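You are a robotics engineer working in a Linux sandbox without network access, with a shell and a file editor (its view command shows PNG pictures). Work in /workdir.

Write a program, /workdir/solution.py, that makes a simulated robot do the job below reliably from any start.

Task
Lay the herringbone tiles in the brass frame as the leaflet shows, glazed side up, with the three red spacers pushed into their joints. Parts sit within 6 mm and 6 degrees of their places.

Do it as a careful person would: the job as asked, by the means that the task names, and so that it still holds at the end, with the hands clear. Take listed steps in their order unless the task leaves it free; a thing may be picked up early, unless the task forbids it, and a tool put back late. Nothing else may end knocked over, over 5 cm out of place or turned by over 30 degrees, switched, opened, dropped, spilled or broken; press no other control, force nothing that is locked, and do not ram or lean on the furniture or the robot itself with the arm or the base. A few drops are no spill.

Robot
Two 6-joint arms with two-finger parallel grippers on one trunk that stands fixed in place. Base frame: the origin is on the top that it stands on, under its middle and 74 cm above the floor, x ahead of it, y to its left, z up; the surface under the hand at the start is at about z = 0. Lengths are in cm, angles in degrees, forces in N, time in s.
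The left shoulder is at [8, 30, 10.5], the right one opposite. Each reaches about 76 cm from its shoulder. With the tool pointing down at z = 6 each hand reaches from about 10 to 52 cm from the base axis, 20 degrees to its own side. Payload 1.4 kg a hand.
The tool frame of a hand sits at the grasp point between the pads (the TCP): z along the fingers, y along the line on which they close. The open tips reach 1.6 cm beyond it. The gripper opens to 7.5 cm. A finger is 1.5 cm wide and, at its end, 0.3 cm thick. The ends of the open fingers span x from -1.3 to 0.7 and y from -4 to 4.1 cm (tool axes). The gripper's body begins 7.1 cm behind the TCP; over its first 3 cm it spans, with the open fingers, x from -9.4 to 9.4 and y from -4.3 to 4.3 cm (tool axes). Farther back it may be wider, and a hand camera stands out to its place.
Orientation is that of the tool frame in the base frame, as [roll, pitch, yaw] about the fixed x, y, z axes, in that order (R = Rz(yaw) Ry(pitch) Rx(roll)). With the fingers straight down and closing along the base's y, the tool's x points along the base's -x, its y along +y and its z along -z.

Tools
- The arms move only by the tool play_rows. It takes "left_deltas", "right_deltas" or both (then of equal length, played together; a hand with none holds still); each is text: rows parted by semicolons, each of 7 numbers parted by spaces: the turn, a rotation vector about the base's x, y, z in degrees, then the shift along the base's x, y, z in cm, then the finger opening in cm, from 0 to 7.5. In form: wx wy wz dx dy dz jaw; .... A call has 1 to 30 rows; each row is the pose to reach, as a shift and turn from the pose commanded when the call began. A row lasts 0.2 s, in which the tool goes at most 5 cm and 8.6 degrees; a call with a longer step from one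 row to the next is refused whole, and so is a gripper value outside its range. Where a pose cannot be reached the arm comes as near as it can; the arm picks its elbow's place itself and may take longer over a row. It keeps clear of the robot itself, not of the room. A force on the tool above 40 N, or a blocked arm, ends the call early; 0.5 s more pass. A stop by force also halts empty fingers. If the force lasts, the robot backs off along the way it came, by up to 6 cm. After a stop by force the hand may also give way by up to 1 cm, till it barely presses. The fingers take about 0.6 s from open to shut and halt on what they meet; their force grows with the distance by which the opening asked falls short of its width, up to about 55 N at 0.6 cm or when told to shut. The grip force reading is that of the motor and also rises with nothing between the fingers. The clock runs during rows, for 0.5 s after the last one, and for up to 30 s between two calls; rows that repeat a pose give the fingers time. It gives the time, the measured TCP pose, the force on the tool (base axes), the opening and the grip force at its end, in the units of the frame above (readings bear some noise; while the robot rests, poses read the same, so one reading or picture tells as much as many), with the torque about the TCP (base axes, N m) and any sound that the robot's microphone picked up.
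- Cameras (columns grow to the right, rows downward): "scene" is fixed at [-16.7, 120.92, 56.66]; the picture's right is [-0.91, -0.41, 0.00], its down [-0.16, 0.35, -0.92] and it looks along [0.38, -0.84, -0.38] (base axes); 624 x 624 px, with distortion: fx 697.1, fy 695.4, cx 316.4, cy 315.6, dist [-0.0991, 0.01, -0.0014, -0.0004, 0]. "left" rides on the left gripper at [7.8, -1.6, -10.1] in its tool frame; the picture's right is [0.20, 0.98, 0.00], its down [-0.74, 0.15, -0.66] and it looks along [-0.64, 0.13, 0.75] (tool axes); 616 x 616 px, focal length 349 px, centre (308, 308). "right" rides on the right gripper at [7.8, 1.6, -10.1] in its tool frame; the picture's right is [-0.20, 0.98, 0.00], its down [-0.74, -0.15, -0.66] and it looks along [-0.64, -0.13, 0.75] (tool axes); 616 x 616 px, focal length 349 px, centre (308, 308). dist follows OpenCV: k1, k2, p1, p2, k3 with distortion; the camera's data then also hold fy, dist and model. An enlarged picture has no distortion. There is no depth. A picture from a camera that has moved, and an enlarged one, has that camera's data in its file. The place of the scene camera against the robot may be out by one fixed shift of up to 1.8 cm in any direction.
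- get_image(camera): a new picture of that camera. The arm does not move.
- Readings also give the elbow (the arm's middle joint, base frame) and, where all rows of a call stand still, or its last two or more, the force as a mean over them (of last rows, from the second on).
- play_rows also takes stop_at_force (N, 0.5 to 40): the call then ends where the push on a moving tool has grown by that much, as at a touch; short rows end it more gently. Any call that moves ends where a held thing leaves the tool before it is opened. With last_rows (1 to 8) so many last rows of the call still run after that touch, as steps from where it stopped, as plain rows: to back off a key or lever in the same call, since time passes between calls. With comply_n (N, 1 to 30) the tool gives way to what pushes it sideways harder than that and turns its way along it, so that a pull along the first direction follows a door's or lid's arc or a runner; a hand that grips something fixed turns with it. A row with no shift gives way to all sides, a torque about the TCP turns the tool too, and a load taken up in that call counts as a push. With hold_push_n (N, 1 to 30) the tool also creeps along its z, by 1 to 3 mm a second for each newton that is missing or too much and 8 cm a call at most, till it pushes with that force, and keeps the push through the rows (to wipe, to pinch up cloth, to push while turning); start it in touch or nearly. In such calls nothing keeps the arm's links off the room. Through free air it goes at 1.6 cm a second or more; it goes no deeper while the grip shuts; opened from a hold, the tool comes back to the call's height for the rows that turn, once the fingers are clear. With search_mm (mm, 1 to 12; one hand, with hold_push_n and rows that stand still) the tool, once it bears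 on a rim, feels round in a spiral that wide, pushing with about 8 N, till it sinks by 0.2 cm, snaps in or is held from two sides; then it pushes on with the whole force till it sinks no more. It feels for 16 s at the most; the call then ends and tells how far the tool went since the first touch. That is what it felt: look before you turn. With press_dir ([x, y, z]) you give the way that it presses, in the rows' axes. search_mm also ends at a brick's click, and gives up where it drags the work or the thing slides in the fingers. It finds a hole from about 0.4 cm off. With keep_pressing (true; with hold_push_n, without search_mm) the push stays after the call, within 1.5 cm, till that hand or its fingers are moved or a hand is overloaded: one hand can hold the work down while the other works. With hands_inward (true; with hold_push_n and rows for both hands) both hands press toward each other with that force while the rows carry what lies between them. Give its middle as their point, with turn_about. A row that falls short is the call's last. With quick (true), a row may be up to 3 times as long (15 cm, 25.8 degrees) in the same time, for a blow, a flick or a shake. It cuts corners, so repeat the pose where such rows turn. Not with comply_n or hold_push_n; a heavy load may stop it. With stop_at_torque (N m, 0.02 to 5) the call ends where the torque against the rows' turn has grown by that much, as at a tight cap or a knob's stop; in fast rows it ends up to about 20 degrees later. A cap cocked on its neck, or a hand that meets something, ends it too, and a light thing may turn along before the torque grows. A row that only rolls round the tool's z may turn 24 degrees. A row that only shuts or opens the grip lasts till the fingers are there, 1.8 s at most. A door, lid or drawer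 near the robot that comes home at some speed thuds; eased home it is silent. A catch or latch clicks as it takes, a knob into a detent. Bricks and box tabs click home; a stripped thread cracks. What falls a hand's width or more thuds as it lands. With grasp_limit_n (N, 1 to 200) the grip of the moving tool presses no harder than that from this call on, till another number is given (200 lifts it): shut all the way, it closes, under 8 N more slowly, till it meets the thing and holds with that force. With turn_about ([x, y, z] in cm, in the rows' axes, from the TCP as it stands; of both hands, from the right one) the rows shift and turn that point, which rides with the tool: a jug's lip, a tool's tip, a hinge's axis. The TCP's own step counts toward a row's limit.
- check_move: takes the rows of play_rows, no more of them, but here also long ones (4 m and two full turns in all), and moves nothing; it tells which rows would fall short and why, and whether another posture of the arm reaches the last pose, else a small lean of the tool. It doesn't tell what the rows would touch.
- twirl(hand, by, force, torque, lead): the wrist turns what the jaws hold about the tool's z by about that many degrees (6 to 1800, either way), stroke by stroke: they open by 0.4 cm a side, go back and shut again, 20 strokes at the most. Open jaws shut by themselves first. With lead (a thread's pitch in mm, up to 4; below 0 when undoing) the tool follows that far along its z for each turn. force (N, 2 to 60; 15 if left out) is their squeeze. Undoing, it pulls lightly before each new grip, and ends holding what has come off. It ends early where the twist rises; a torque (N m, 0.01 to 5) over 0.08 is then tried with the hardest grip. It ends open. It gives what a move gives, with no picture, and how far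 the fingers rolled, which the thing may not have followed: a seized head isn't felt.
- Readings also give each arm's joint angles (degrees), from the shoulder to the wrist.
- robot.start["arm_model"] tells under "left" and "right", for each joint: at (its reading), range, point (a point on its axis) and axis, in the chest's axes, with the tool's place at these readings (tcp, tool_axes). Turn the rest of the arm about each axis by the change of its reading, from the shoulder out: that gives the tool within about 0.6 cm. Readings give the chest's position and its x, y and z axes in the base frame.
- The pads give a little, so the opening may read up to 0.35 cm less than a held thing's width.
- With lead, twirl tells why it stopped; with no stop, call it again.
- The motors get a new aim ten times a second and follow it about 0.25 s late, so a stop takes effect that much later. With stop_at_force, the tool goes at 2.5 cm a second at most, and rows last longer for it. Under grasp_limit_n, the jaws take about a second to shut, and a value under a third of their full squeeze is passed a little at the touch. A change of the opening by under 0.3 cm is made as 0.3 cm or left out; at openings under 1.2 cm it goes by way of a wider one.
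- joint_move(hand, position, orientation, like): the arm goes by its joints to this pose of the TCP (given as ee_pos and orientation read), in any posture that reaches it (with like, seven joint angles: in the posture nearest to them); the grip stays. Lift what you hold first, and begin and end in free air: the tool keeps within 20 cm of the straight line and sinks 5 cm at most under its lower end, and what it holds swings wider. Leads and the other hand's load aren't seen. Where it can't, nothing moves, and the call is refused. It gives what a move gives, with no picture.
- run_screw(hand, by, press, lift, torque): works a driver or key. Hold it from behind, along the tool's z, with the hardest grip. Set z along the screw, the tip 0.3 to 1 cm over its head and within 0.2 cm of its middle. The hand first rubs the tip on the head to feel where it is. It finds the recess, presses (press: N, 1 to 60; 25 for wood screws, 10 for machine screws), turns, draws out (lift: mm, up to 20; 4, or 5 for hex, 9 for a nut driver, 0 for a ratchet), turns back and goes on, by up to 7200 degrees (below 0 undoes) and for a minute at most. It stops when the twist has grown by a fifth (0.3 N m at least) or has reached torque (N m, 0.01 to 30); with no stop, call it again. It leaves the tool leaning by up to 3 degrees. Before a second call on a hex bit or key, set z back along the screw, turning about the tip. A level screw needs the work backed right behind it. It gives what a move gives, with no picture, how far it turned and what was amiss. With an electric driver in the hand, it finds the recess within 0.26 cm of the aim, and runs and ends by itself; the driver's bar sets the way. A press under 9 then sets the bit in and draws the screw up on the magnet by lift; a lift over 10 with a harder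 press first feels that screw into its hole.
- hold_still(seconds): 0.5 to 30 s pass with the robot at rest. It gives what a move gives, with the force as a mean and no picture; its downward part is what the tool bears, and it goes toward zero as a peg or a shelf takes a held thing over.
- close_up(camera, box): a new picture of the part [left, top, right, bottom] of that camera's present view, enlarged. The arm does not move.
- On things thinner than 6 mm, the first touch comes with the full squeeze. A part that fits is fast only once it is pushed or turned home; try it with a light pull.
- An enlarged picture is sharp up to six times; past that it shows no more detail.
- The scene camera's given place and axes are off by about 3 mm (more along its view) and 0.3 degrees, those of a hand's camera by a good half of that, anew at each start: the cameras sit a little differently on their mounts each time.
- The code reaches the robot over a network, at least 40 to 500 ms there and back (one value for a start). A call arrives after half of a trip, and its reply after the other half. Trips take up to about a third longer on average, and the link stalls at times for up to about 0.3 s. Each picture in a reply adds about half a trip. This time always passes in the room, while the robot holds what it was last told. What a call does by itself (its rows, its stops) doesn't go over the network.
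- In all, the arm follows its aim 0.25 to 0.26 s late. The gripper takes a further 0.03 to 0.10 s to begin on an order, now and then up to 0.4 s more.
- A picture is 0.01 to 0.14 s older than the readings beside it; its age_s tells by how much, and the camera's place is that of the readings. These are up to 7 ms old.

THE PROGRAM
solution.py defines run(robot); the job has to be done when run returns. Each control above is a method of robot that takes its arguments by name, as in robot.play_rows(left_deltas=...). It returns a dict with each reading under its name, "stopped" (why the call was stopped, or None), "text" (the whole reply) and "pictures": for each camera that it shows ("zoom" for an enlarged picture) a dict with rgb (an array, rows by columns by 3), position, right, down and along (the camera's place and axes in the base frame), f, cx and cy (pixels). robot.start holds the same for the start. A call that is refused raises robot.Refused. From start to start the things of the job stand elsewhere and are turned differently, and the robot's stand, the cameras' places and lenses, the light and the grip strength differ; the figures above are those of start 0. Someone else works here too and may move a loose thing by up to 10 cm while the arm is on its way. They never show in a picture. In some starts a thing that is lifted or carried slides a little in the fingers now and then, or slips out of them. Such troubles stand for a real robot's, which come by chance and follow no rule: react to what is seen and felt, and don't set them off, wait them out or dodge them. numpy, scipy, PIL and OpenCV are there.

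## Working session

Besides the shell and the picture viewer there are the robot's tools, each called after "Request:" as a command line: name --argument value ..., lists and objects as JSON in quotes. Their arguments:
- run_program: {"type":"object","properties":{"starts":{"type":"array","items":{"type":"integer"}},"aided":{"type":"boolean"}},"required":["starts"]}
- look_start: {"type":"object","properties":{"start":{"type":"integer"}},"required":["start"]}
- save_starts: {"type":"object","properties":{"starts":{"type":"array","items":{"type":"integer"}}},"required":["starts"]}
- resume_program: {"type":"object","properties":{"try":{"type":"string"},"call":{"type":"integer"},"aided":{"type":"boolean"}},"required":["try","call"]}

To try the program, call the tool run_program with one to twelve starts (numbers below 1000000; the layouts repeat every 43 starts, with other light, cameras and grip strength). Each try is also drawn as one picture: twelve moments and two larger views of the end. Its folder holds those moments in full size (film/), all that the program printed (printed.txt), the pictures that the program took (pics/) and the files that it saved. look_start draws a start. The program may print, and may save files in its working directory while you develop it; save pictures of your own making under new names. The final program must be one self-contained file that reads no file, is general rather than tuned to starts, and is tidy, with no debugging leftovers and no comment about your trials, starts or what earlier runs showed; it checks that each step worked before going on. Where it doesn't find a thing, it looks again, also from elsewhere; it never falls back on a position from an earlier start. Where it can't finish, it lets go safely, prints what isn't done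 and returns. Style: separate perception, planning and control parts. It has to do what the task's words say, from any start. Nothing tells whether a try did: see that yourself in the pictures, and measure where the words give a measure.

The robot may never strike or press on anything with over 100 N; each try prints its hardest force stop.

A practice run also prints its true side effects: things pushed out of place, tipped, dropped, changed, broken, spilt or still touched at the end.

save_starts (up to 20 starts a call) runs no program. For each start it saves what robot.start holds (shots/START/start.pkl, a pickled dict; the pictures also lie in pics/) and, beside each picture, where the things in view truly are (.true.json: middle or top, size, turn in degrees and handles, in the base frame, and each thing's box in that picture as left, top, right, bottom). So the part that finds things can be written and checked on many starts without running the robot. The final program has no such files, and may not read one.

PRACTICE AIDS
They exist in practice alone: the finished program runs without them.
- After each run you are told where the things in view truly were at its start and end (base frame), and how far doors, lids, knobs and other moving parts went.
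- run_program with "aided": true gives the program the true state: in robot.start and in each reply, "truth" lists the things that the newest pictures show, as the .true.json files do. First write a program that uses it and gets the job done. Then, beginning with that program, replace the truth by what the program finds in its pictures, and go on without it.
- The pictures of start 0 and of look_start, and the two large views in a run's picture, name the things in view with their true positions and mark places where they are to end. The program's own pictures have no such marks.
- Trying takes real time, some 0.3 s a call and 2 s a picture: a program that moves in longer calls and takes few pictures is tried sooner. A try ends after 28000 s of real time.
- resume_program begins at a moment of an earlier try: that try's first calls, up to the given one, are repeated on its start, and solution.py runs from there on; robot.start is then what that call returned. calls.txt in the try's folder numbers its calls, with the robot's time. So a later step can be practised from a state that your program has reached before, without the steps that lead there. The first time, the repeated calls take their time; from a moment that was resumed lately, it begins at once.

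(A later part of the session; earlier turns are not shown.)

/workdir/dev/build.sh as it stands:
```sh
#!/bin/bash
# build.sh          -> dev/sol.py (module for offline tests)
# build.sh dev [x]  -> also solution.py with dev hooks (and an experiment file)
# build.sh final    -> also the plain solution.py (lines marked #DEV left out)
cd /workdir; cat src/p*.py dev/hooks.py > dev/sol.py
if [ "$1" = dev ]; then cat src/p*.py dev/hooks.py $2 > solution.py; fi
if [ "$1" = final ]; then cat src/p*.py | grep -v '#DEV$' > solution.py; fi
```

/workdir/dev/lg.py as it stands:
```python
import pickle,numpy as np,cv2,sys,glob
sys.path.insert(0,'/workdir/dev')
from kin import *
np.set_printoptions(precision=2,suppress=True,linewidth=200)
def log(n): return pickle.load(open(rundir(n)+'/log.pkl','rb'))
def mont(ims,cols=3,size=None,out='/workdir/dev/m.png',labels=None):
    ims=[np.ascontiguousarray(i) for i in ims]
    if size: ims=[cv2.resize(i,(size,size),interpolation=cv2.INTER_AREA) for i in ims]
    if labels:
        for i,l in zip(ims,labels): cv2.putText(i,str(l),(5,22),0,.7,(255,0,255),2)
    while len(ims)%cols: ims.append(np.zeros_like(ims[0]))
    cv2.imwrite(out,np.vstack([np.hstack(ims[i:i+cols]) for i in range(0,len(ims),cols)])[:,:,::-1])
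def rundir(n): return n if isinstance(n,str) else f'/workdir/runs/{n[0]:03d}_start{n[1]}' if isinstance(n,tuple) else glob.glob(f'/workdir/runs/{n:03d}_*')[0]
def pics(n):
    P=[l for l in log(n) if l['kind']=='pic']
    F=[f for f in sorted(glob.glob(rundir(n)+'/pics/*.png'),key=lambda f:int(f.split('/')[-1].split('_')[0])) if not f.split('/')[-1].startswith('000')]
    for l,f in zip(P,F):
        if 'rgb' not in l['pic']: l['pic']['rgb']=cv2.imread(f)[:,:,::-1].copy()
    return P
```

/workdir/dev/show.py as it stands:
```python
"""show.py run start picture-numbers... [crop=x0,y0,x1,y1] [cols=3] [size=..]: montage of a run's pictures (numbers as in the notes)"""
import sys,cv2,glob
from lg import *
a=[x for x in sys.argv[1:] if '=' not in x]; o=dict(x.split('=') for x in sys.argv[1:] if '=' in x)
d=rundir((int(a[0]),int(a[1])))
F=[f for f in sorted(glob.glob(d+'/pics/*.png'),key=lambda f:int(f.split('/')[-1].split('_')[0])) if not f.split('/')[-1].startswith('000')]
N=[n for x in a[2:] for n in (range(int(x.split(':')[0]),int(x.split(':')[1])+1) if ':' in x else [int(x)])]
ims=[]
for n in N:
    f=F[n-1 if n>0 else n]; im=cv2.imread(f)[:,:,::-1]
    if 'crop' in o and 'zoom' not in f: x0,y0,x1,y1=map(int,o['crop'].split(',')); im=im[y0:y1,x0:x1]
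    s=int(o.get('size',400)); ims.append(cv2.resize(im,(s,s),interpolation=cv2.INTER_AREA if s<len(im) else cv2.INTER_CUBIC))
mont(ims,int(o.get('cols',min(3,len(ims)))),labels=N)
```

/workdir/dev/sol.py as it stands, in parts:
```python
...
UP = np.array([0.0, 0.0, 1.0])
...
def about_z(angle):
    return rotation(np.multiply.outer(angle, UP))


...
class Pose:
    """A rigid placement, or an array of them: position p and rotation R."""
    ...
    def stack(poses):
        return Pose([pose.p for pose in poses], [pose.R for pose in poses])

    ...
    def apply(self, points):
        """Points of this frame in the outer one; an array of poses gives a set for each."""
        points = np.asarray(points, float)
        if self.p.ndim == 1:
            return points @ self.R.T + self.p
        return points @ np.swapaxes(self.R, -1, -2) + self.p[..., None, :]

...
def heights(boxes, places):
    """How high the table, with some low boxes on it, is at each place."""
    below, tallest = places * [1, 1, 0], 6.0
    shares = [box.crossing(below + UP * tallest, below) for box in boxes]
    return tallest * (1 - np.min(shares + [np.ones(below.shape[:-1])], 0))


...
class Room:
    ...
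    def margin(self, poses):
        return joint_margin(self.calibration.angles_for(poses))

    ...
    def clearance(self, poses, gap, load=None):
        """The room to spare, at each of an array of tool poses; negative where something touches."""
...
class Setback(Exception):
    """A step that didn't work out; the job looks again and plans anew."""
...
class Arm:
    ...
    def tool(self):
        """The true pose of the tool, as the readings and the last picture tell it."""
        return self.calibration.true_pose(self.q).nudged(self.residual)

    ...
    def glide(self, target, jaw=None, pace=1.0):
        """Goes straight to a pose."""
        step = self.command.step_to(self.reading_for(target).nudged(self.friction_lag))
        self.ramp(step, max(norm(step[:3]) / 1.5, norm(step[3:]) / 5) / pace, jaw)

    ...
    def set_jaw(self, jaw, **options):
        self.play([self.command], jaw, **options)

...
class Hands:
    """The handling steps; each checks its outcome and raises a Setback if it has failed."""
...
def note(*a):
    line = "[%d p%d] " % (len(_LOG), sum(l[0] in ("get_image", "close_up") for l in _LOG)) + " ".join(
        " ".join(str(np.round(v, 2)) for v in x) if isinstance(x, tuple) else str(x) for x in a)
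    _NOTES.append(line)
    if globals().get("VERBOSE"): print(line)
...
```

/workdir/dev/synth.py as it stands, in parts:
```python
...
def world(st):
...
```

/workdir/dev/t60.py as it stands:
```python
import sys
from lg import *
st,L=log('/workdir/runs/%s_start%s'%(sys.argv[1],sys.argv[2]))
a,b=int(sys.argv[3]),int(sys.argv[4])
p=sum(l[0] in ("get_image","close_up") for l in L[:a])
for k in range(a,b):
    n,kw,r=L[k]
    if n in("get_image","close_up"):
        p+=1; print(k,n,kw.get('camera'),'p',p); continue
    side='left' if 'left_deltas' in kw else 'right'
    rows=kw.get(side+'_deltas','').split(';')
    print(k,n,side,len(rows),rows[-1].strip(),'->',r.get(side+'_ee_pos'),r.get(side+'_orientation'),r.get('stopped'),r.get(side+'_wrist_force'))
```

```bash
cd /workdir/dev; python score.py 37; cd ..; for d in runs/037_start*; do echo "== $d"; grep -E "DROP|SETBACK|clue|search|CRASH" $d/notes.txt | cut -c1-130; done
```

```text
037_start2101 t=1204 calls 801 pics 202 nudges 2 staged 4 fetch 0 search 4 pecks 3
    OK   tiles 10 (max 0.18 cm 1.0 deg) spacers 3 (max 0.14 cm 2.0 deg tilt 0 z [3. 3. 3.])
      [115 p36] dropped on purpose
      [144 p39] dropped on purpose
      [230 p53] dropped on purpose
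      [303 p66] dropped on purpose
037_start2212 t=1423 calls 1127 pics 317 nudges 14 staged 3 fetch 0 search 6 pecks 3
    OK   tiles 10 (max 0.27 cm 3.0 deg) spacers 3 (max 0.14 cm 2.0 deg tilt 0 z [3. 3. 3.])
      [142 p42] dropped on purpose
      [349 p84] dropped on purpose
      [433 p108] the long white tile doesn't show under the fingers
      [483 p123] dropped on purpose
      [524 p134] the long white tile doesn't show under the fingers
      [598 p154] dropped on purpose
037_start2323 t=960 calls 759 pics 196 nudges 2 staged 3 fetch 0 search 4 pecks 3
    OK   tiles 10 (max 0.34 cm 2.0 deg) spacers 3 (max 0.22 cm 2.0 deg tilt 0 z [3. 3. 3.])
      [165 p50] the spacer doesn't show where it was
      [281 p74] dropped on purpose
      [386 p95] dropped on purpose
      [453 p114] dropped on purpose
037_start16016 t=1950 calls 1170 pics 313 nudges 12 staged 6 fetch 0 search 4 pecks 3
    OK   tiles 10 (max 0.25 cm 2.0 deg) spacers 3 (max 0.10 cm 1.0 deg tilt 0 z [3. 3. 3.])
      [105 p31] dropped on purpose
      [135 p34] dropped on purpose
      [189 p41] dropped on purpose
      [299 p60] dropped on purpose
== runs/037_start16016
[103 p31] DROP square white tile [ 4.73 -4.59  5.64]
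[105 p31] SETBACK dropped on purpose
[112 p32] search [39. -9.  1.] right 299
[133 p34] DROP square white tile [ 6.55 -3.36  7.55]
[135 p34] SETBACK dropped on purpose
[141 p35] search [42. -9.  1.] right 298
[187 p41] DROP square white tile [ 9.96 -4.35  5.97]
[189 p41] SETBACK dropped on purpose
[195 p42] search [45. -9.  1.] right 308
[297 p60] DROP square teal tile [ 3.74 -7.52  6.95]
[299 p60] SETBACK dropped on purpose
[305 p61] search [ 39. -12.   1.] right 329
== runs/037_start2101
[113 p36] DROP square white tile [ 5.28 -4.05  6.1 ]
[115 p36] SETBACK dropped on purpose
[121 p37] search [39.  0.  1.] right 360
[142 p39] DROP square white tile [9.4  0.76 5.82]
[144 p39] SETBACK dropped on purpose
[150 p40] search [42.  6.  1.] left 407
[228 p53] DROP square teal tile [10.05 -4.29  6.94]
[230 p53] SETBACK dropped on purpose
[236 p54] search [45.  3.  1.] left 411
[301 p66] DROP long white tile [ 3.34 -0.51  7.08]
[303 p66] SETBACK dropped on purpose
[309 p67] search [36.  6.  1.] left 415
== runs/037_start2212
[140 p42] DROP square white tile [ 8.18 -3.03  6.43]
[142 p42] SETBACK dropped on purpose
[148 p43] search [42.  3.  1.] left 294
[154 p44] search [38.57 -7.5   1.  ] right 279
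[158 p45] search [35. 10.  1.] right 267
[347 p84] DROP long white tile [2.11 7.15 6.68]
[349 p84] SETBACK dropped on purpose
[356 p85] search [36. 12.  1.] left 343
[433 p108] SETBACK the long white tile doesn't show under the fingers
[481 p123] DROP long teal tile [-2.11  2.28  6.65]
[483 p123] SETBACK dropped on purpose
[489 p124] search [33.  6.  1.] left 356
[524 p134] SETBACK the long white tile doesn't show under the fingers
[596 p154] DROP long teal tile [-3.07 -2.75  7.82]
[598 p154] SETBACK dropped on purpose
[604 p155] search [33.  3.  1.] right 355
== runs/037_start2323
[165 p50] SETBACK the spacer doesn't show where it was
[279 p74] DROP long white tile [1.52 9.87 7.81]
[281 p74] SETBACK dropped on purpose
[287 p75] search [36. 36.  1.] left 355
[384 p95] DROP long white tile [-5.03 -7.87  7.31]
[386 p95] SETBACK dropped on purpose
[394 p96] search [30. 18.  1.] left 380
[398 p97] search [19.2 18.   1. ] left 361
[451 p114] DROP long teal tile [-10.66   3.74   6.85]
[453 p114] SETBACK dropped on purpose
[459 p115] search [24. 30.  1.] left 381
```

```bash
cd /workdir; dev/build.sh dev; grep -n "get_image\|close_up" runs/035_start16016/calls.txt | sed -n 26,31p; sed -n 88,104p runs/035_start16016/calls.txt
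```

```text
69:69 136.6 s get_image
74:74 149.2 s get_image
91:91 176.1 s get_image
95:95 182.8 s get_image
99:99 189.2 s get_image
103:103 195.3 s get_image
88 171.7 s play_rows
89 174.0 s play_rows
90 175.6 s play_rows
91 176.1 s get_image
92 178.0 s play_rows
93 180.8 s play_rows
94 182.4 s play_rows
95 182.8 s get_image
96 184.8 s play_rows
97 187.2 s play_rows
98 188.7 s play_rows
99 189.2 s get_image
100 191.0 s play_rows
101 193.3 s play_rows
102 194.8 s play_rows
103 195.3 s get_image
104 197.2 s play_rows
```

Request:
resume_program --try "035_start16016" --call 95 --aided true

```text
start 16016: the program ran to its end; ended at 1374 s after 702 calls; force stops 0; side effects: none; picture: runs/038_start16016/film.png
truly, at the start (base frame, cm): long teal tile middle [31.3, 14.6, 0.6], turned 86.0 degrees; long teal tile middle [15.1, 17.6, 0.6], turned -5.0 degrees; long teal tile middle [27.3, 36.5, 0.6], turned -4.0 degrees; square teal tile middle [48.7, 33.8, 0.6], turned 170.0 degrees; square teal tile middle [25.8, 25.8, 0.6], turned 115.0 degrees; long white tile middle [38.2, -31.2, 0.6], turned -167.0 degrees; long white tile middle [24.0, -36.0, 0.6], turned 72.0 degrees; square white tile middle [45.0, -22.6, 0.6], turned 78.0 degrees; red tile spacer middle [28.8, 8.6, 1.7], turned -6.0 degrees; red tile spacer middle [52.8, 41.5, 1.2], turned -113.0 degrees; red tile spacer middle [37.0, 29.1, 1.2], turned 94.0 degrees; thinset carton middle [67.0, 41.0, 7.0], turned -82.0 degrees; leaflet middle [63.7, -10.7, 13.3], turned -93.0 degrees
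truly, at the end (base frame, cm): long teal tile middle [27.3, 0.1, 1.8], turned 90.0 degrees; long teal tile middle [37.5, -10.1, 1.8], turned -89.0 degrees; long teal tile middle [32.3, -4.9, 1.8], turned -90.0 degrees; square teal tile middle [42.8, 2.7, 1.8], turned 179.0 degrees; square teal tile middle [42.7, -12.7, 1.8], turned 0.0 degrees; long white tile middle [29.8, -12.6, 1.8], turned 1.0 degrees; long white tile middle [40.1, -2.5, 1.8], turned 180.0 degrees; long white tile middle [35.0, 2.6, 1.8], turned 0.0 degrees; square white tile middle [27.2, -7.4, 1.8], turned -1.0 degrees; square white tile middle [42.7, -7.5, 1.8], turned 92.0 degrees; red tile spacer middle [40.2, 0.1, 3.0], turned 0.0 degrees; red tile spacer middle [29.7, -10.1, 3.0], turned 0.0 degrees; red tile spacer middle [34.9, -5.0, 3.0], turned -91.0 degrees
Done: the ten tiles are laid and the three spacers are in their joints.
calls 702 pictures 186 cpu 86 setbacks 1 nudges 1
```

```bash
cd /workdir; grep -E "STEP|SETBACK|clue|search|plan|PLACED|STAGED|PUT|CRASH" runs/038_start16016/notes.txt | cut -c1-130 | head -40
```

```text
[0 p0] STEP 0
[42 p20] STEP 1
[45 p21] plan square teal tile [25.1  26.12  1.1 ] 0 left 8.0 6.4 0.21 True [42.35  3.04  3.07] 0.5
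[90 p33] SETBACK the square teal tile doesn't go down into its place
[92 p33] STEP 2
[101 p36] PUT AWAY square teal tile [39.81 41.91  1.1 ] 0.007837708111024718
[101 p36] STEP 3
[104 p36] clue square teal tile [42.32  3.12  2.39] 1
[105 p37] STEP 4
[114 p39] STEP 5
[119 p40] plan square white tile [ 43.9  -13.79   3.31] 0 right 8.0 6.4 0.21 True [42.45 -7.13  2.43] 0.2
[146 p46] PLACED square white tile [-0.05 -0.03  0.01  0.   -0.08  0.28]
[146 p46] STEP 6
[151 p47] plan square teal tile [39.83 41.86  1.1 ] 0 left 0.0 6.4 0.02 False [12.    0.    1.15] 4.9
[168 p49] STAGED square teal tile [11.97  0.01  1.1 ] 0.0
[168 p49] STEP 7
[174 p50] plan square teal tile [11.99 -0.    1.1 ] 0 right -10.0 6.4 0.86 True [ 42.49 -12.26   3.07] 0.9
[193 p54] PLACED square teal tile [ 0.07 -0.08  0.    0.   -0.06  0.22]
[193 p54] STEP 8
[197 p55] plan long white tile [ 38.3  -30.89   1.09] 0 right 8.0 6.4 0.18 True [39.81 -2.09  3.19] 0.3
[229 p63] PLACED long white tile [ 0.01 -0.01  0.01 -0.   -0.08  0.29]
[229 p63] STEP 9
[234 p64] plan long teal tile [14.46 17.77  1.1 ] 0 left 24.0 6.4 2.69 True [37.36 -9.78  3.3 ] 2.7
[268 p71] PLACED long teal tile [ 0.18  0.18  0.01 -0.09  0.03  0.63]
[268 p71] STEP 10
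[275 p72] plan long white tile [ 24.11 -35.87   1.09] 0 right 8.0 6.4 0.18 True [34.64  2.96  3.18] 0.3
[297 p77] PLACED long white tile [ 0.01  0.02  0.01 -0.04 -0.11 -0.04]
[297 p77] STEP 11
[302 p78] plan long teal tile [26.46 36.91  1.1 ] 0 left 8.0 6.4 0.17 True [32.11 -4.7   3.3 ] 0.2
[329 p84] PLACED long teal tile [ 0.15  0.24  0.   -0.11  0.03 -0.29]
[329 p84] STEP 12
[335 p85] plan long white tile [ 13.85 -18.49   1.1 ] 0 right -10.0 6.4 4.6 True [ 29.64 -12.37   3.25] 5.1
[369 p93] PLACED long white tile [-0.12 -0.02  0.   -0.02 -0.12  0.62]
[369 p93] STEP 13
[374 p95] STEP 14
[381 p97] plan spacer [28.38  9.42  1.22] 60 left 68 3.4 3.36 False [14.   -2.    0.84] 9.7
[397 p101] STAGED spacer [14.25 -1.83  0.81] 32.29
[397 p101] STEP 15
[401 p102] plan long teal tile [30.81 14.97  1.09] 0 left 0.0 6.4 0.03 True [26.99  0.33  3.27] 0.0
[434 p110] PLACED long teal tile [ 0.12  0.09  0.01 -0.12  0.08 -0.24]
```

```bash
cd /workdir; cp -r src src_v25; cat > dev/x23.py <<'E'

_carry, _drops, _rngs = Hands.carry, Counter(), []
def _dropping_carry(self, arm, target):
    _carry(self, arm, target)
    if not _rngs: _rngs.append(np.random.default_rng(int(abs(arm.tool.p[0]) * 1e4)))
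    rng, kind = _rngs[0], str(arm.held)
    if heights(self.world.board, target.p) > 0 and _drops[kind] < 1 and rng.random() < (0.5 if "white" in kind else 0.35):
        _drops[kind] += 1
        room, frame = self.rig.room(arm.side), self.world.frame.pose
        local = frame.local(target.p)
        for _ in range(12):
            aim = local.copy(); k = np.argmax(np.abs(local[:2]))
            aim[k] = np.sign(local[k]) * rng.uniform(9, 12)
            aim[1 - k] = np.sign(local[1 - k]) * rng.uniform(8.5, 11) if rng.random() < 0.5 else local[1 - k] + rng.uniform(-2, 2)
            shift = (frame.apply(aim) - target.p) * [1, 1, 0] * (0.3 if kind == "spacer" else 1) - UP * rng.uniform(0, 1)
            goal = Pose(arm.tool.p + shift, about_z(rng.uniform(-25, 25)) @ arm.tool.R)
            if room.margin(goal) > 3 and room.clearance(Pose.stack([goal]), 5.5)[0] > 1.5:
                arm.glide(goal); break
        note("DROP", arm.held, (arm.tool @ arm.held.pose).p - self.world.middle)
        arm.set_jaw(arm.gap + 0.8); arm.set_jaw(0.0)
        raise Setback("dropped on purpose")
Hands.carry = _dropping_carry
E
dev/build.sh dev dev/x23.py
```

```text
(no output)
```

Request:
run_program --starts '[2404,2515,2626,2737]' --aided true

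```text
start 2404: the program ran to its end; ended at 1195 s after 835 calls; force stops 0; side effects: none; picture: runs/039_start2404/film.png
truly, at the start (base frame, cm): long teal tile middle [32.8, 43.2, 0.6], turned -179.0 degrees; long teal tile middle [40.7, 61.7, 0.6], turned -144.0 degrees; long teal tile middle [11.8, 72.0, 0.6], turned 142.0 degrees; square teal tile middle [18.6, 47.9, 0.6], turned -124.0 degrees; square teal tile middle [60.3, 51.3, 0.6], turned 142.0 degrees; long white tile middle [26.5, 0.7, 0.6], turned -12.0 degrees; long white tile middle [42.9, 6.4, 0.6], turned -82.0 degrees; long white tile middle [42.0, -22.4, 0.6], turned -99.0 degrees; square white tile middle [40.7, -9.0, 0.6], turned 142.0 degrees; square white tile middle [16.3, -7.8, 0.6], turned 129.0 degrees; red tile spacer middle [47.6, 66.7, 1.4], turned -58.0 degrees; red tile spacer middle [40.6, 59.5, 2.5], turned -66.0 degrees; red tile spacer middle [36.3, 66.1, 1.2], turned -123.0 degrees
truly, at the end (base frame, cm): long teal tile middle [37.6, 19.8, 1.8], turned -90.0 degrees; long teal tile middle [27.4, 30.1, 1.8], turned -90.0 degrees; long teal tile middle [32.4, 25.1, 1.8], turned 89.0 degrees; square teal tile middle [42.7, 32.7, 1.8], turned -179.0 degrees; square teal tile middle [42.5, 17.5, 1.8], turned -2.0 degrees; long white tile middle [40.1, 27.5, 1.8], turned 0.0 degrees; long white tile middle [35.0, 32.7, 1.8], turned 1.0 degrees; long white tile middle [29.9, 17.3, 1.8], turned -180.0 degrees; square white tile middle [27.3, 22.5, 1.8], turned 89.0 degrees; square white tile middle [42.7, 22.5, 1.8], turned 90.0 degrees; red tile spacer middle [29.8, 19.9, 3.0], turned 1.0 degrees; red tile spacer middle [40.2, 30.0, 3.0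], turned -1.0 degrees; red tile spacer middle [35.0, 24.8, 3.0], turned -90.0 degrees
Done: the ten tiles are laid and the three spacers are in their joints.
calls 835 pictures 211 cpu 103 setbacks 3 nudges 2

start 2515: the program ran to its end; ended at 1455 s after 1038 calls; force stops 0; side effects: none; picture: runs/039_start2515/film.png
truly, at the start (base frame, cm): long teal tile middle [22.7, 16.6, 0.6], turned -109.0 degrees; long teal tile middle [30.2, 33.5, 0.6], turned 177.0 degrees; long teal tile middle [58.4, 4.6, 0.6], turned -64.0 degrees; square teal tile middle [53.9, 27.3, 0.6], turned 26.0 degrees; square teal tile middle [34.3, 22.1, 0.6], turned -64.0 degrees; long white tile middle [27.8, -39.5, 0.6], turned -156.0 degrees; long white tile middle [30.6, -57.1, 0.6], turned -125.0 degrees; long white tile middle [44.2, -40.5, 0.6], turned 36.0 degrees; square white tile middle [46.7, -50.6, 0.6], turned 73.0 degrees; square white tile middle [17.0, -48.1, 0.6], turned 73.0 degrees; red tile spacer middle [36.4, 11.5, 1.4], turned 75.0 degrees; red tile spacer middle [58.0, 14.5, 1.2], turned -42.0 degrees; red tile spacer middle [48.6, -30.4, 1.2], turned 29.0 degrees; leaflet middle [62.3, -27.3, 13.3], turned -89.0 degrees; thinset carton middle [67.0, 31.0, 7.0], turned -82.0 degrees
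truly, at the end (base frame, cm): long teal tile middle [37.6, -20.0, 1.8], turned -90.0 degrees; long teal tile middle [32.4, -15.0, 1.8], turned 90.0 degrees; long teal tile middle [27.2, -9.9, 1.8], turned -90.0 degrees; square teal tile middle [42.6, -22.5, 1.8], turned 180.0 degrees; square teal tile middle [42.5, -7.2, 1.8], turned 90.0 degrees; long white tile middle [40.1, -12.4, 1.8], turned -180.0 degrees; long white tile middle [30.0, -22.7, 1.8], turned -180.0 degrees; long white tile middle [34.9, -7.3, 1.8], turned 0.0 degrees; square white tile middle [42.6, -17.4, 1.8], turned -89.0 degrees; square white tile middle [27.4, -17.5, 1.8], turned 180.0 degrees; red tile spacer middle [35.0, -14.9, 3.0], turned -92.0 degrees; red tile spacer middle [29.9, -20.1, 3.0], turned 1.0 degrees; red tile spacer middle [40.0, -9.8, 3.0], turned 1.0 degrees; toe kick clip middle [14.6, 69.9, 1.2], turned -84.0 degrees
Done: the ten tiles are laid and the three spacers are in their joints.
calls 1038 pictures 263 cpu 145 setbacks 4 nudges 4

start 2626: the program ran to its end; ended at 1260 s after 856 calls; force stops 0; side effects: none; picture: runs/039_start2626/film.png
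truly, at the start (base frame, cm): long teal tile middle [36.8, 18.4, 0.6], turned -59.0 degrees; long teal tile middle [25.0, -2.2, 0.6], turned -1.0 degrees; long teal tile middle [16.7, 13.2, 0.6], turned 101.0 degrees; square teal tile middle [40.6, -2.4, 0.6], turned -62.0 degrees; square teal tile middle [41.7, 6.0, 0.6], turned -164.0 degrees; long white tile middle [30.3, -42.9, 0.6], turned -145.0 degrees; long white tile middle [30.8, -73.6, 0.6], turned 159.0 degrees; long white tile middle [41.2, -59.2, 0.6], turned 118.0 degrees; square white tile middle [13.6, -54.1, 0.6], turned -24.0 degrees; square white tile middle [16.3, -37.7, 0.6], turned -85.0 degrees; red tile spacer middle [36.2, -10.6, 1.4], turned -159.0 degrees; red tile spacer middle [32.3, 6.6, 1.2], turned -179.0 degrees; red tile spacer middle [17.7, 4.7, 1.2], turned 155.0 degrees; leaflet middle [63.3, -39.1, 13.3], turned -90.0 degrees; thinset carton middle [67.0, 21.0, 7.0], turned -82.0 degrees
truly, at the end (base frame, cm): long teal tile middle [27.4, -19.9, 1.8], turned -89.0 degrees; long teal tile middle [37.5, -30.2, 1.8], turned 89.0 degrees; long teal tile middle [32.5, -24.8, 1.8], turned 90.0 degrees; square teal tile middle [42.6, -17.3, 1.8], turned -90.0 degrees; square teal tile middle [42.5, -32.6, 1.8], turned -180.0 degrees; long white tile middle [40.1, -22.5, 1.8], turned -180.0 degrees; long white tile middle [30.0, -32.6, 1.8], turned -179.0 degrees; long white tile middle [35.0, -17.4, 1.8], turned -180.0 degrees; square white tile middle [42.6, -27.5, 1.8], turned 91.0 degrees; square white tile middle [27.4, -27.5, 1.8], turned -90.0 degrees; red tile spacer middle [40.1, -19.9, 3.0], turned 3.0 degrees; red tile spacer middle [35.1, -25.1, 3.0], turned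 -90.0 degrees; red tile spacer middle [30.0, -30.1, 3.0], turned 0.0 degrees
Done: the ten tiles are laid and the three spacers are in their joints.
calls 856 pictures 208 cpu 102 setbacks 5 nudges 1

start 2737: the program ran to its end; ended at 3130 s after 1808 calls; force stops 0; side effects: ti spacer1 on the floor; picture: runs/039_start2737/film.png
truly, at the start (base frame, cm): long teal tile middle [47.3, 37.3, 0.6], turned 81.0 degrees; long teal tile middle [61.9, 14.6, 0.6], turned -119.0 degrees; long teal tile middle [43.6, 21.2, 0.6], turned 80.0 degrees; square teal tile middle [25.1, 47.3, 0.6], turned 102.0 degrees; square teal tile middle [65.4, 25.1, 0.6], turned 151.0 degrees; long white tile middle [15.9, -22.5, 0.6], turned 96.0 degrees; long white tile middle [52.4, -46.0, 0.6], turned -117.0 degrees; long white tile middle [12.4, -42.1, 0.6], turned 49.0 degrees; square white tile middle [40.9, -35.2, 0.6], turned 13.0 degrees; square white tile middle [15.8, 0.7, 0.6], turned -20.0 degrees; red tile spacer middle [49.0, 10.3, 1.4], turned -44.0 degrees; red tile spacer middle [27.0, 9.9, 1.2], turned 52.0 degrees; red tile spacer middle [45.0, 24.3, 2.3], turned -67.0 degrees; leaflet middle [62.4, -15.4, 13.3], turned -83.0 degrees; thinset carton middle [67.0, 41.0, 7.0], turned -82.0 degrees
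truly, at the end (base frame, cm): long teal tile middle [37.6, -10.3, 1.8], turned -89.0 degrees; long teal tile middle [27.5, 0.2, 1.8], turned 91.0 degrees; long teal tile middle [32.5, -4.9, 1.8], turned -91.0 degrees; square teal tile middle [42.6, -12.4, 1.8], turned 0.0 degrees; long white tile middle [40.1, -2.5, 1.8], turned 2.0 degrees; long white tile middle [35.1, 2.7, 1.8], turned -1.0 degrees; long white tile middle [30.0, -12.4, 1.8], turned -179.0 degrees; square white tile middle [27.4, -7.4, 1.8], turned 90.0 degrees; square white tile middle [42.8, -7.4, 1.8], turned -1.0 degrees; red tile spacer middle [35.0, -5.2, 3.0], turned -92.0 degrees; toe kick clip middle [14.6, 79.9, 1.2], turned -84.0 degrees; toe kick clip middle [5.1, 80.0, 1.2], turned -90.0 degrees
Not done: the spacer at row 3, column 3. Last trouble: not found: spacer.
calls 1808 pictures 419 cpu 188 setbacks 6 nudges 3
```

```bash
cd /workdir; dev/build.sh final; cd dev; python score.py 39 | grep -v "on purpose"; cd ..; for d in runs/039_start*; do echo "== $d"; grep -E "DROP|clue|search|CRASH" $d/notes.txt | cut -c1-100 | head -40; done
```

```text
039_start2404 t=1195 calls 835 pics 211 nudges 2 staged 3 fetch 1 search 6 pecks 3
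    OK   tiles 10 (max 0.21 cm 2.0 deg) spacers 3 (max 0.20 cm 1.0 deg tilt 0 z [3. 3. 3.])
039_start2515 t=1454 calls 1038 pics 263 nudges 4 staged 7 fetch 0 search 9 pecks 4
    OK   tiles 10 (max 0.21 cm 1.0 deg) spacers 3 (max 0.14 cm 2.0 deg tilt 0 z [3. 3. 3.])
      [219 p51] the right arm stopped (stopped in row 4 (right hand): the held thing left the tool; the commanded pose is now the measured one)
039_start2626 t=1259 calls 856 pics 208 nudges 1 staged 2 fetch 0 search 4 pecks 3
    OK   tiles 10 (max 0.21 cm 1.0 deg) spacers 3 (max 0.14 cm 3.0 deg tilt 0 z [3. 3. 3.])
      [189 p48] the square white tile doesn't go down into its place
039_start2737 t=3130 calls 1808 pics 419 nudges 3 staged 3 fetch 5 search 217 pecks 2
    FAIL tiles 10 (max 0.27 cm 2.0 deg) spacers 1 (max 7.36 cm 2.0 deg tilt 0 z [3. 3. 3.])
      [806 p194] the long teal tile doesn't show where it was
      [951 p228] the spacer doesn't show where it was
      [1437 p338] no clear way for the left arm
== runs/039_start2404
[199 p50] DROP long white tile [ 9.25 10.04  7.07]
[207 p51] search [42. 36.  1.] left 367
[273 p64] DROP long teal tile [ 10.04 -11.09   7.38]
[281 p65] search [45. 15.  1.] left 396
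[722 p174] DROP spacer [-6.32 -6.64  6.52]
[730 p175] search [27. 18.  1.] left 369
[734 p176] search [27.  28.8  1. ] left 354
[738 p177] search [37.75 18.25  1.  ] left 342
[742 p178] search [20. 11.  1.] left 330
== runs/039_start2515
[107 p31] DROP square white tile [  9.22 -10.47   6.58]
[115 p32] search [ 45. -27.   1.] right 360
[119 p33] search [ 34.2 -27.    1. ] right 342
[123 p34] search [ 45.43 -15.86   1.  ] right 323
[127 p35] search [ 52.5 -35.    1. ] right 316
[131 p36] search [ 43. -38.   1.] right 312
[135 p37] search [ 35. -17.   1.] right 308
[226 p52] search [12.  6.  1.] right 350
[344 p86] DROP long white tile [10.38  3.14  6.87]
[352 p87] search [ 45. -12.   1.] right 393
[951 p233] DROP spacer [-6.66 -6.48  7.  ]
[958 p233] clue long white tile [ 54.82 -13.74   2.01] 1
[962 p234] clue long white tile [ 54.82 -13.74   2.01] 2
[966 p235] clue long white tile [ 54.82 -13.74   2.01] 3
[971 p237] search [ 30. -24.   1.] right 411
== runs/039_start2626
[57 p21] DROP square teal tile [9.67 9.52 6.63]
[65 p22] search [ 45. -15.   1.] right 293
[124 p32] DROP square white tile [  9.95 -10.5    7.3 ]
[132 p33] search [ 45. -36.   1.] right 332
[286 p68] DROP long white tile [10.19  3.53  6.74]
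[294 p69] search [ 45. -21.   1.] right 323
[426 p96] DROP long teal tile [-9.07 -8.34  7.23]
[434 p97] search [ 27. -33.   1.] right 350
== runs/039_start2737
[159 p39] DROP square teal tile [12.   -9.13  7.  ]
[167 p40] search [ 45. -15.   1.] right 316
[171 p41] search [45.  -4.2  1. ] right 300
[175 p42] search [ 48.75 -24.75   1.  ] right 286
[175 p42] search [ 59.5 -11.    1. ] None 280
[179 p43] search [ 36.5 -16.    1. ] right 274
[183 p44] search [57. -3.  1.] right 265
[187 p45] search [ 39. -24.   1.] right 264
[187 p45] search [ 60. -21.   1.] None 263
[191 p46] search [36. -6.  1.] right 262
[217 p51] search [ 50.  -13.5   1. ] right 260
[257 p60] search [ 43. -25.   1.] right 262
[273 p61] DROP long white tile [4.85 2.74 7.94]
[282 p62] search [42. -3.  1.] right 305
[286 p63] search [31.2 -3.   1. ] right 288
[292 p64] search [42.5  8.   1. ] left 275
[297 p65] search [ 42.  -12.9   1. ] right 263
[301 p66] search [30.  5.  1.] right 260
[305 p67] search [51. -9.  1.] right 257
[310 p68] search [51.  6.  1.] left 251
[314 p69] search [ 33. -12.   1.] left 245
[338 p74] search [43.5  3.   1. ] left 246
[342 p75] search [48.  6.  1.] left 245
[375 p87] search [43.5  3.   1. ] left 246
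[379 p88] search [48.  6.  1.] left 245
[473 p114] search [39. -9.  1.] right 254
[513 p130] search [ 44.   -11.67   1.  ] right 254
[601 p149] DROP long teal tile [-10.4    9.56   6.8 ]
[609 p150] search [27.  6.  1.] left 369
[613 p151] search [27.  9.  1.] left 346
[617 p152] search [38.14  8.57  1.  ] left 330
[621 p153] search [26.57 20.14  1.  ] left 313
[625 p154] search [27.  -1.5  1. ] left 302
[629 p155] search [16.5  9.   1. ] left 291
[633 p156] search [37.5  0.   1. ] left 289
[637 p157] search [18.  19.5  1. ] left 287
[641 p158] search [36. 21.  1.] left 283
[645 p159] search [18.  0.  1.] left 282
[955 p229] search [47.29  8.82  1.  ] left 332
[959 p230] search [58.38 12.92  1.  ] left 317
```

```bash
cd /workdir; grep -E "SETBACK|clue|plan|PLACED|STAGED|PUT|FETCH|DROP|NUDGE" runs/039_start2737/notes.txt | cut -c1-140 | head -60; cd dev; OMP_NUM_THREADS=1 python - <<'E'
from lg import *
st,L=log('/workdir/runs/039_start2737')
last=None
for k,(n,kw,r) in enumerate(L[:960]):
    if 'truth' in r and n=='get_image':
        s=sorted([tuple(t['centre'])+(t.get('tilt'),) for t in r['truth'] if 'spacer' in t['name']])
        for x in s:
            last=last or []
            if not any(np.abs(np.array(x[:3])-y[:3]).max()<0.8 for y in last): print(k,x); last.append(x)
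E
```

```text
[45 p21] plan square teal tile [25.6  47.94  1.1 ] 0 left 16.0 6.4 0.67 True [43.89  3.31  3.07] 0.7
[72 p27] PLACED square teal tile [ 0.09  0.05  0.   -0.01 -0.07  0.39]
[77 p28] plan square white tile [16.92  1.    1.11] 0 right 16.0 6.4 0.67 True [44.02 -6.91  2.42] 0.7
[99 p32] PLACED square white tile [ 0.14  0.02  0.01 -0.02 -0.07 -0.25]
[99 p32] FETCH square teal tile [66.34 26.21  1.1 ] [63.84 26.14  1.1 ] 6.6 -4.509641563552245 [ 0.63 -0.12 -0.77]
[123 p36] plan square teal tile [64.3 26.   1.1] 0 left 32.0 6.4 3.73 False [14.    2.    1.15] 7.9
[140 p38] STAGED square teal tile [14.05  1.98  1.1 ] 0.01
[147 p39] plan square teal tile [14.05  1.97  1.1 ] 0 right 8.0 6.4 0.19 True [ 44.06 -12.01   3.26] 0.2
[159 p39] DROP square teal tile [12.   -9.13  7.  ]
[161 p39] SETBACK dropped on purpose
[199 p48] plan square teal tile [ 51.02 -13.85   2.28] 10 right 32.0 6.4 2.72 False [ 42.   -26.     1.15] 7.2
[213 p50] STAGED square teal tile [ 41.93 -26.28   1.1 ] 0.0
[225 p53] plan square teal tile [ 41.94 -26.29   1.1 ] 0 right 0.0 6.4 0.04 True [ 44.04 -12.04   3.02] 0.6
[253 p59] PLACED square teal tile [ 0.03 -0.03  0.    0.   -0.08 -0.47]
[261 p61] plan long white tile [ 17.3  -22.41   1.1 ] 0 right 8.0 6.4 3.44 True [41.33 -1.89  3.14] 4.4
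[273 p61] DROP long white tile [4.85 2.74 7.94]
[275 p61] SETBACK dropped on purpose
[342 p75] NUDGE square teal tile [-0.36  0.12  0.   -0.01 -0.09 -1.06] [ 0.35 -0.06 -0.    0.01  0.09  1.32] 0.4666666666666667
[383 p89] plan long teal tile [47.97 38.19  1.1 ] 0 left 24.0 6.4 1.48 True [38.92 -9.57  3.34] 1.7
[430 p98] PLACED long teal tile [-0.1   0.17  0.01 -0.08  0.04  0.22]
[430 p98] NUDGE long teal tile [-0.1   0.17  0.01 -0.08  0.04  0.22] [ 0.26  0.06 -0.01  0.04  0.08  0.15] 0.4666666666666667
[473 p114] NUDGE square teal tile [ 0.17 -0.21 -0.01  0.01 -0.11 -0.66] [-0.17  0.26  0.01 -0.01  0.11  0.71] 0.4666666666666667
[513 p130] FETCH long white tile [ 54.18 -45.29   1.1 ] [ 43.2  -46.02   1.1 ] 3.2 -11.709086260777068 [ 0.54  0.06 -0.84]
[534 p134] plan long white tile [ 45.94 -47.03   1.1 ] 0 right 16.0 6.4 0.69 True [36.14  3.12  3.09] 0.7
[557 p139] PLACED long white tile [ 0.13  0.04  0.01 -0.02 -0.12 -0.73]
[568 p143] plan spacer [46.15 25.2   1.81] 31 left 0 3.4 0.05 False [26.   44.    0.85] 5.0
[585 p147] STAGED spacer [25.26 43.49  0.76] 31.09
[589 p148] plan long teal tile [44.49 21.91  1.11] 0 left 16.0 5.35 3.88 True [33.65 -4.5   3.29] 3.9
[601 p149] DROP long teal tile [-10.4    9.56   6.8 ]
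[603 p149] SETBACK dropped on purpose
[658 p162] plan long teal tile [26.11  5.05  3.3 ] 0 right 8.0 6.4 0.28 True [33.65 -4.5   3.29] 0.3
[686 p168] PLACED long teal tile [ 0.17 -0.01  0.   -0.13  0.03 -0.58]
[686 p168] FETCH long white tile [ 14.01 -42.11   1.1 ] [  6.9 -50.5   1.1] 3.2 1.2828930105938794 [-0.14  0.22 -0.97]
[707 p172] plan long white tile [  7.15 -49.43   1.1 ] 0 right 0.0 6.4 0.05 True [ 31.19 -12.19   3.25] 0.1
[760 p182] PLACED long white tile [ 0.04  0.15  0.01 -0.03 -0.14  0.98]
[760 p182] FETCH long teal tile [62.92 15.53  1.09] [59.65 26.03  1.09] 2.0 -2.3649369164795595 [ 0.57 -0.14 -0.81]
[788 p191] FETCH long teal tile [60.3  24.26  1.1 ] [56.56 34.6   1.1 ] 3.2 -3.5758945520582808 [ 0.4  -0.55 -0.73]
[806 p194] SETBACK the long teal tile doesn't show where it was
[811 p195] plan long teal tile [58.7  30.89  1.1 ] 0 left 24.0 6.4 2.82 True [28.51  0.5   3.31] 2.8
[850 p203] PLACED long teal tile [ 0.14 -0.08  0.   -0.13  0.05  0.88]
[856 p204] plan square white tile [ 42.45 -34.76   1.1 ] 0 right 0.0 6.4 0.03 True [28.59 -7.03  3.26] 0.0
[890 p212] PLACED square white tile [-0.03  0.17  0.   -0.05 -0.13 -0.09]
[896 p214] plan spacer [25.38 43.57  0.75] 31 left -15 3.4 0.72 True [41.28  0.68  2.36] 0.9
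[943 p226] PLACED spacer [ 0.06 -0.03 -0.02  0.01 -0.42  1.19]
[951 p228] SETBACK the spacer doesn't show where it was
[985 p238] plan spacer [50.06 11.06  0.77] 2 left 15 3.4 0.55 True [36.21 -4.55  2.36] 0.5
[1035 p252] PLACED spacer [ 0.03 -0.16 -0.04  0.03 -0.26 -1.84]
[1437 p338] SETBACK no clear way for the left arm
3 (27.0, 9.9, 1.2, 30)
3 (45.0, 24.3, 2.3, 30)
3 (49.0, 10.3, 1.4, 2)
576 (25.6, 43.4, 5.9, 1)
583 (24.5, 42.9, 1.2, 30)
608 (29.3, 74.1, -72.8, 108)
907 (40.1, 0.6, 7.5, 8)
911 (40.1, 0.1, 3.9, 10)
936 (40.1, 0.1, 3.0, 1)
```

```bash
cd /workdir/dev; OMP_NUM_THREADS=1 python - <<'E'
from lg import *
st,L=log('/workdir/runs/039_start2737')
for k in range(598,612):
    n,kw,r=L[k]
    print(k,n,[(t['name'][:10],t['centre'],t.get('tilt')) for t in r.get('truth',[]) if 'spacer' in t['name'] or ('long teal' in t['name'] and t['centre'][0]<40)])
print(L[-1][2]['truth'])
E
python show.py 39 2737 61 62 63 65 149 150 size=500; python t60.py 039 2737 596 609 | cut -c1-170
```

```text
598 play_rows [('long teal ', [37.5, -10.1, 1.8], 0), ('red tile s', [49.0, 10.3, 1.4], 2), ('red tile s', [27.0, 9.9, 1.2], 30), ('red tile s', [24.5, 42.9, 1.2], 30)]
599 play_rows [('long teal ', [37.5, -10.1, 1.8], 0), ('long teal ', [32.4, -4.6, 6.5], 2), ('red tile s', [49.0, 10.3, 1.4], 2), ('red tile s', [27.0, 9.9, 1.2], 30), ('red tile s', [24.5, 42.9, 1.2], 30)]
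600 play_rows [('long teal ', [37.5, -10.1, 1.8], 0), ('long teal ', [24.7, 4.7, 6.1], 2), ('red tile s', [49.0, 10.3, 1.4], 2), ('red tile s', [27.0, 9.9, 1.2], 30), ('red tile s', [24.5, 42.9, 1.2], 30)]
601 play_rows [('long teal ', [37.5, -10.1, 1.8], 0), ('long teal ', [25.1, 4.6, 2.8], 0), ('red tile s', [49.0, 10.3, 1.4], 2), ('red tile s', [43.7, 51.5, -40.7], 115), ('red tile s', [24.5, 42.9, 1.2], 30)]
602 play_rows [('long teal ', [37.5, -10.1, 1.8], 0), ('long teal ', [25.1, 4.6, 2.8], 0), ('red tile s', [49.0, 10.3, 1.4], 2), ('red tile s', [26.8, 67.4, -72.8], 108), ('red tile s', [24.5, 42.9, 1.2], 30)]
603 play_rows [('long teal ', [37.5, -10.1, 1.8], 0), ('long teal ', [25.1, 4.6, 2.8], 0), ('red tile s', [49.0, 10.3, 1.4], 2), ('red tile s', [30.6, 72.8, -72.8], 108), ('red tile s', [24.5, 42.9, 1.2], 30)]
604 play_rows [('long teal ', [37.5, -10.1, 1.8], 0), ('long teal ', [25.1, 4.6, 2.8], 0), ('red tile s', [49.0, 10.3, 1.4], 2), ('red tile s', [29.3, 74.1, -72.8], 108), ('red tile s', [24.5, 42.9, 1.2], 30)]
605 play_rows [('long teal ', [37.5, -10.1, 1.8], 0), ('long teal ', [25.1, 4.6, 2.8], 0), ('red tile s', [49.0, 10.3, 1.4], 2), ('red tile s', [29.3, 74.1, -72.8], 108), ('red tile s', [24.5, 42.9, 1.2], 30)]
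606 play_rows [('long teal ', [37.5, -10.1, 1.8], 0), ('long teal ', [25.1, 4.6, 2.8], 0), ('red tile s', [49.0, 10.3, 1.4], 2), ('red tile s', [29.3, 74.1, -72.8], 108), ('red tile s', [24.5, 42.9, 1.2], 30)]
607 play_rows [('long teal ', [37.5, -10.1, 1.8], 0), ('long teal ', [25.1, 4.6, 2.8], 0), ('red tile s', [49.0, 10.3, 1.4], 2), ('red tile s', [29.3, 74.1, -72.8], 108), ('red tile s', [24.5, 42.9, 1.2], 30)]
608 get_image [('long teal ', [37.5, -10.1, 1.8], 0), ('long teal ', [25.1, 4.6, 2.8], 0), ('red tile s', [49.0, 10.3, 1.4], 2), ('red tile s', [29.3, 74.1, -72.8], 108), ('red tile s', [24.5, 42.9, 1.2], 30)]
609 play_rows [('long teal ', [37.5, -10.1, 1.8], 0), ('long teal ', [25.1, 4.6, 2.8], 0), ('red tile s', [49.0, 10.3, 1.4], 2), ('red tile s', [29.3, 74.1, -72.8], 108), ('red tile s', [24.5, 42.9, 1.2], 30)]
610 play_rows [('long teal ', [37.5, -10.1, 1.8], 0), ('long teal ', [25.1, 4.6, 2.8], 0), ('red tile s', [49.0, 10.3, 1.4], 2), ('red tile s', [29.3, 74.1, -72.8], 108), ('red tile s', [24.5, 42.9, 1.2], 30)]
611 play_rows [('long teal ', [37.5, -10.1, 1.8], 0), ('long teal ', [25.1, 4.6, 2.8], 0), ('red tile s', [49.0, 10.3, 1.4], 2), ('red tile s', [29.3, 74.1, -72.8], 108), ('red tile s', [24.5, 42.9, 1.2], 30)]
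[{'name': 'long teal tile', 'centre': [37.6, -10.3, 1.8], 'size': [9.9, 4.8, 1.1], 'yaw': -89.0, 'tilt': 0, 'foot_top_z': [1.3, 2.4]}, {'name': 'long teal tile', 'centre': [27.5, 0.2, 1.8], 'size': [9.9, 4.8, 1.1], 'yaw': 91.0, 'tilt': 0, 'foot_top_z': [1.3, 2.4]}, {'name': 'long teal tile', 'centre': [32.5, -4.9, 1.8], 'size': [9.9, 4.8, 1.1], 'yaw': -91.0, 'tilt': 0, 'foot_top_z': [1.3, 2.4]}, {'name': 'square teal tile', 'centre': [42.6, -12.4, 1.8], 'size': [4.8, 4.8, 1.1], 'yaw': 0.0, 'tilt': 0, 'foot_top_z': [1.3, 2.4]}, {'name': 'long white tile', 'centre': [40.1, -2.5, 1.8], 'size': [9.9, 4.8, 1.1], 'yaw': 2.0, 'tilt': 0, 'foot_top_z': [1.3, 2.4]}, {'name': 'long white tile', 'centre': [35.1, 2.7, 1.8], 'size': [9.9, 4.8, 1.1], 'yaw': -1.0, 'tilt': 0, 'foot_top_z': [1.3, 2.4]}, {'name': 'long white tile', 'centre': [30.0, -12.4, 1.8], 'size': [9.9, 4.8, 1.1], 'yaw': -179.0, 'tilt': 0, 'foot_top_z': [1.3, 2.4]}, {'name': 'square white tile', 'centre': [27.4, -7.4, 1.8], 'size': [4.8, 4.8, 1.1], 'yaw': 90.0, 'tilt': 0, 'foot_top_z': [1.3, 2.4]}, {'name': 'square white tile', 'centre': [42.8, -7.4, 1.8], 'size': [4.8, 4.8, 1.1], 'yaw': -1.0, 'tilt': 0, 'foot_top_z': [1.3, 2.4]}, {'name': 'red tile spacer', 'centre': [35.0, -5.2, 3.0], 'size': [2.8, 2.8, 2.8], 'yaw': -92.0, 'tilt': 0, 'foot_top_z': [1.6, 4.4]}, {'name': 'toe kick clip', 'centre': [14.6, 79.9, 1.2], 'size': [4.3, 5.9, 2.3], 'yaw': -84.0, 'tilt': 0, 'foot_top_z': [0.0, 2.3]}, {'name': 'toe kick clip', 'centre': [5.1, 80.0, 1.2], 'size': [4.3, 5.9, 2.3], 'yaw': -90.0, 'tilt': 0, 'foot_top_z': [0.0, 2.3]}]
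596 play_rows left 3 0.000 0.001 -0.000 0.003 0.001 0.800 0.000 -> [43.02, 19.99, 1.98] [175.9, 16.2, -102.7] None [-1.0, 0.3, -1.1]
597 play_rows left 4 0.001 0.004 -0.000 0.016 0.003 3.700 0.000 -> [43.04, 19.94, 5.45] [175.6, 16.2, -102.8] None [-0.4, -1.4, -1.2]
598 play_rows left 18 -10.383 9.619 -84.853 -3.488 -12.212 2.444 0.000 -> [39.77, 7.94, 8.32] [178.6, 3.4, 173.0] None [0.6, -0.6, -0.7]
599 play_rows left 17 -11.065 -6.426 -84.469 -7.028 -10.804 0.030 0.000 -> [32.63, -2.83, 7.99] [-178.4, 14.2, 89.0] None [-0.5, 0.3, -1.2]
600 play_rows left 9 -0.474 0.378 -23.532 -7.086 9.564 -0.711 0.000 -> [25.66, 6.43, 7.47] [-177.8, 15.0, 65.3] None [0.5, -1.2, -0.5]
601 play_rows left 1 0.000 0.000 0.000 0.000 0.000 0.000 5.530 -> [25.63, 6.47, 7.66] [-178.3, 15.3, 65.0] None [0.3, 0.1, -0.5]
602 play_rows left 1 0.000 0.000 0.000 0.000 0.000 0.000 0.000 -> [25.67, 6.46, 7.71] [-178.5, 15.5, 65.1] None [-0.2, -1.3, 0.9]
603 play_rows left 1 0.000 0.000 0.000 0.000 0.000 0.000 0.000 -> [25.64, 6.43, 7.71] [-178.5, 15.5, 65.0] None [0.5, -0.3, 0.6]
604 play_rows left 1 0.000 0.000 0.000 0.000 0.000 0.000 5.350 -> [25.63, 6.41, 7.81] [-178.5, 15.5, 65.0] None [-0.8, 0.1, -0.9]
605 play_rows left 1 0.000 0.000 0.000 0.000 0.000 0.000 2.000 -> [25.63, 6.4, 7.81] [-178.5, 15.5, 65.0] None [-0.2, 0.4, 0.1]
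606 play_rows left 11 18.583 1.090 62.980 1.333 -1.359 -0.543 2.000 -> [26.86, 5.12, 7.25] [-179.5, -1.8, 128.2] None [3.3, -4.0, 1.6]
607 play_rows left 1 0.000 0.000 0.000 0.000 0.000 0.000 7.500 -> [26.9, 5.18, 7.28] [-179.7, -1.9, 128.2] None [-0.4, -0.7, 0.0]
608 get_image left p 150
```

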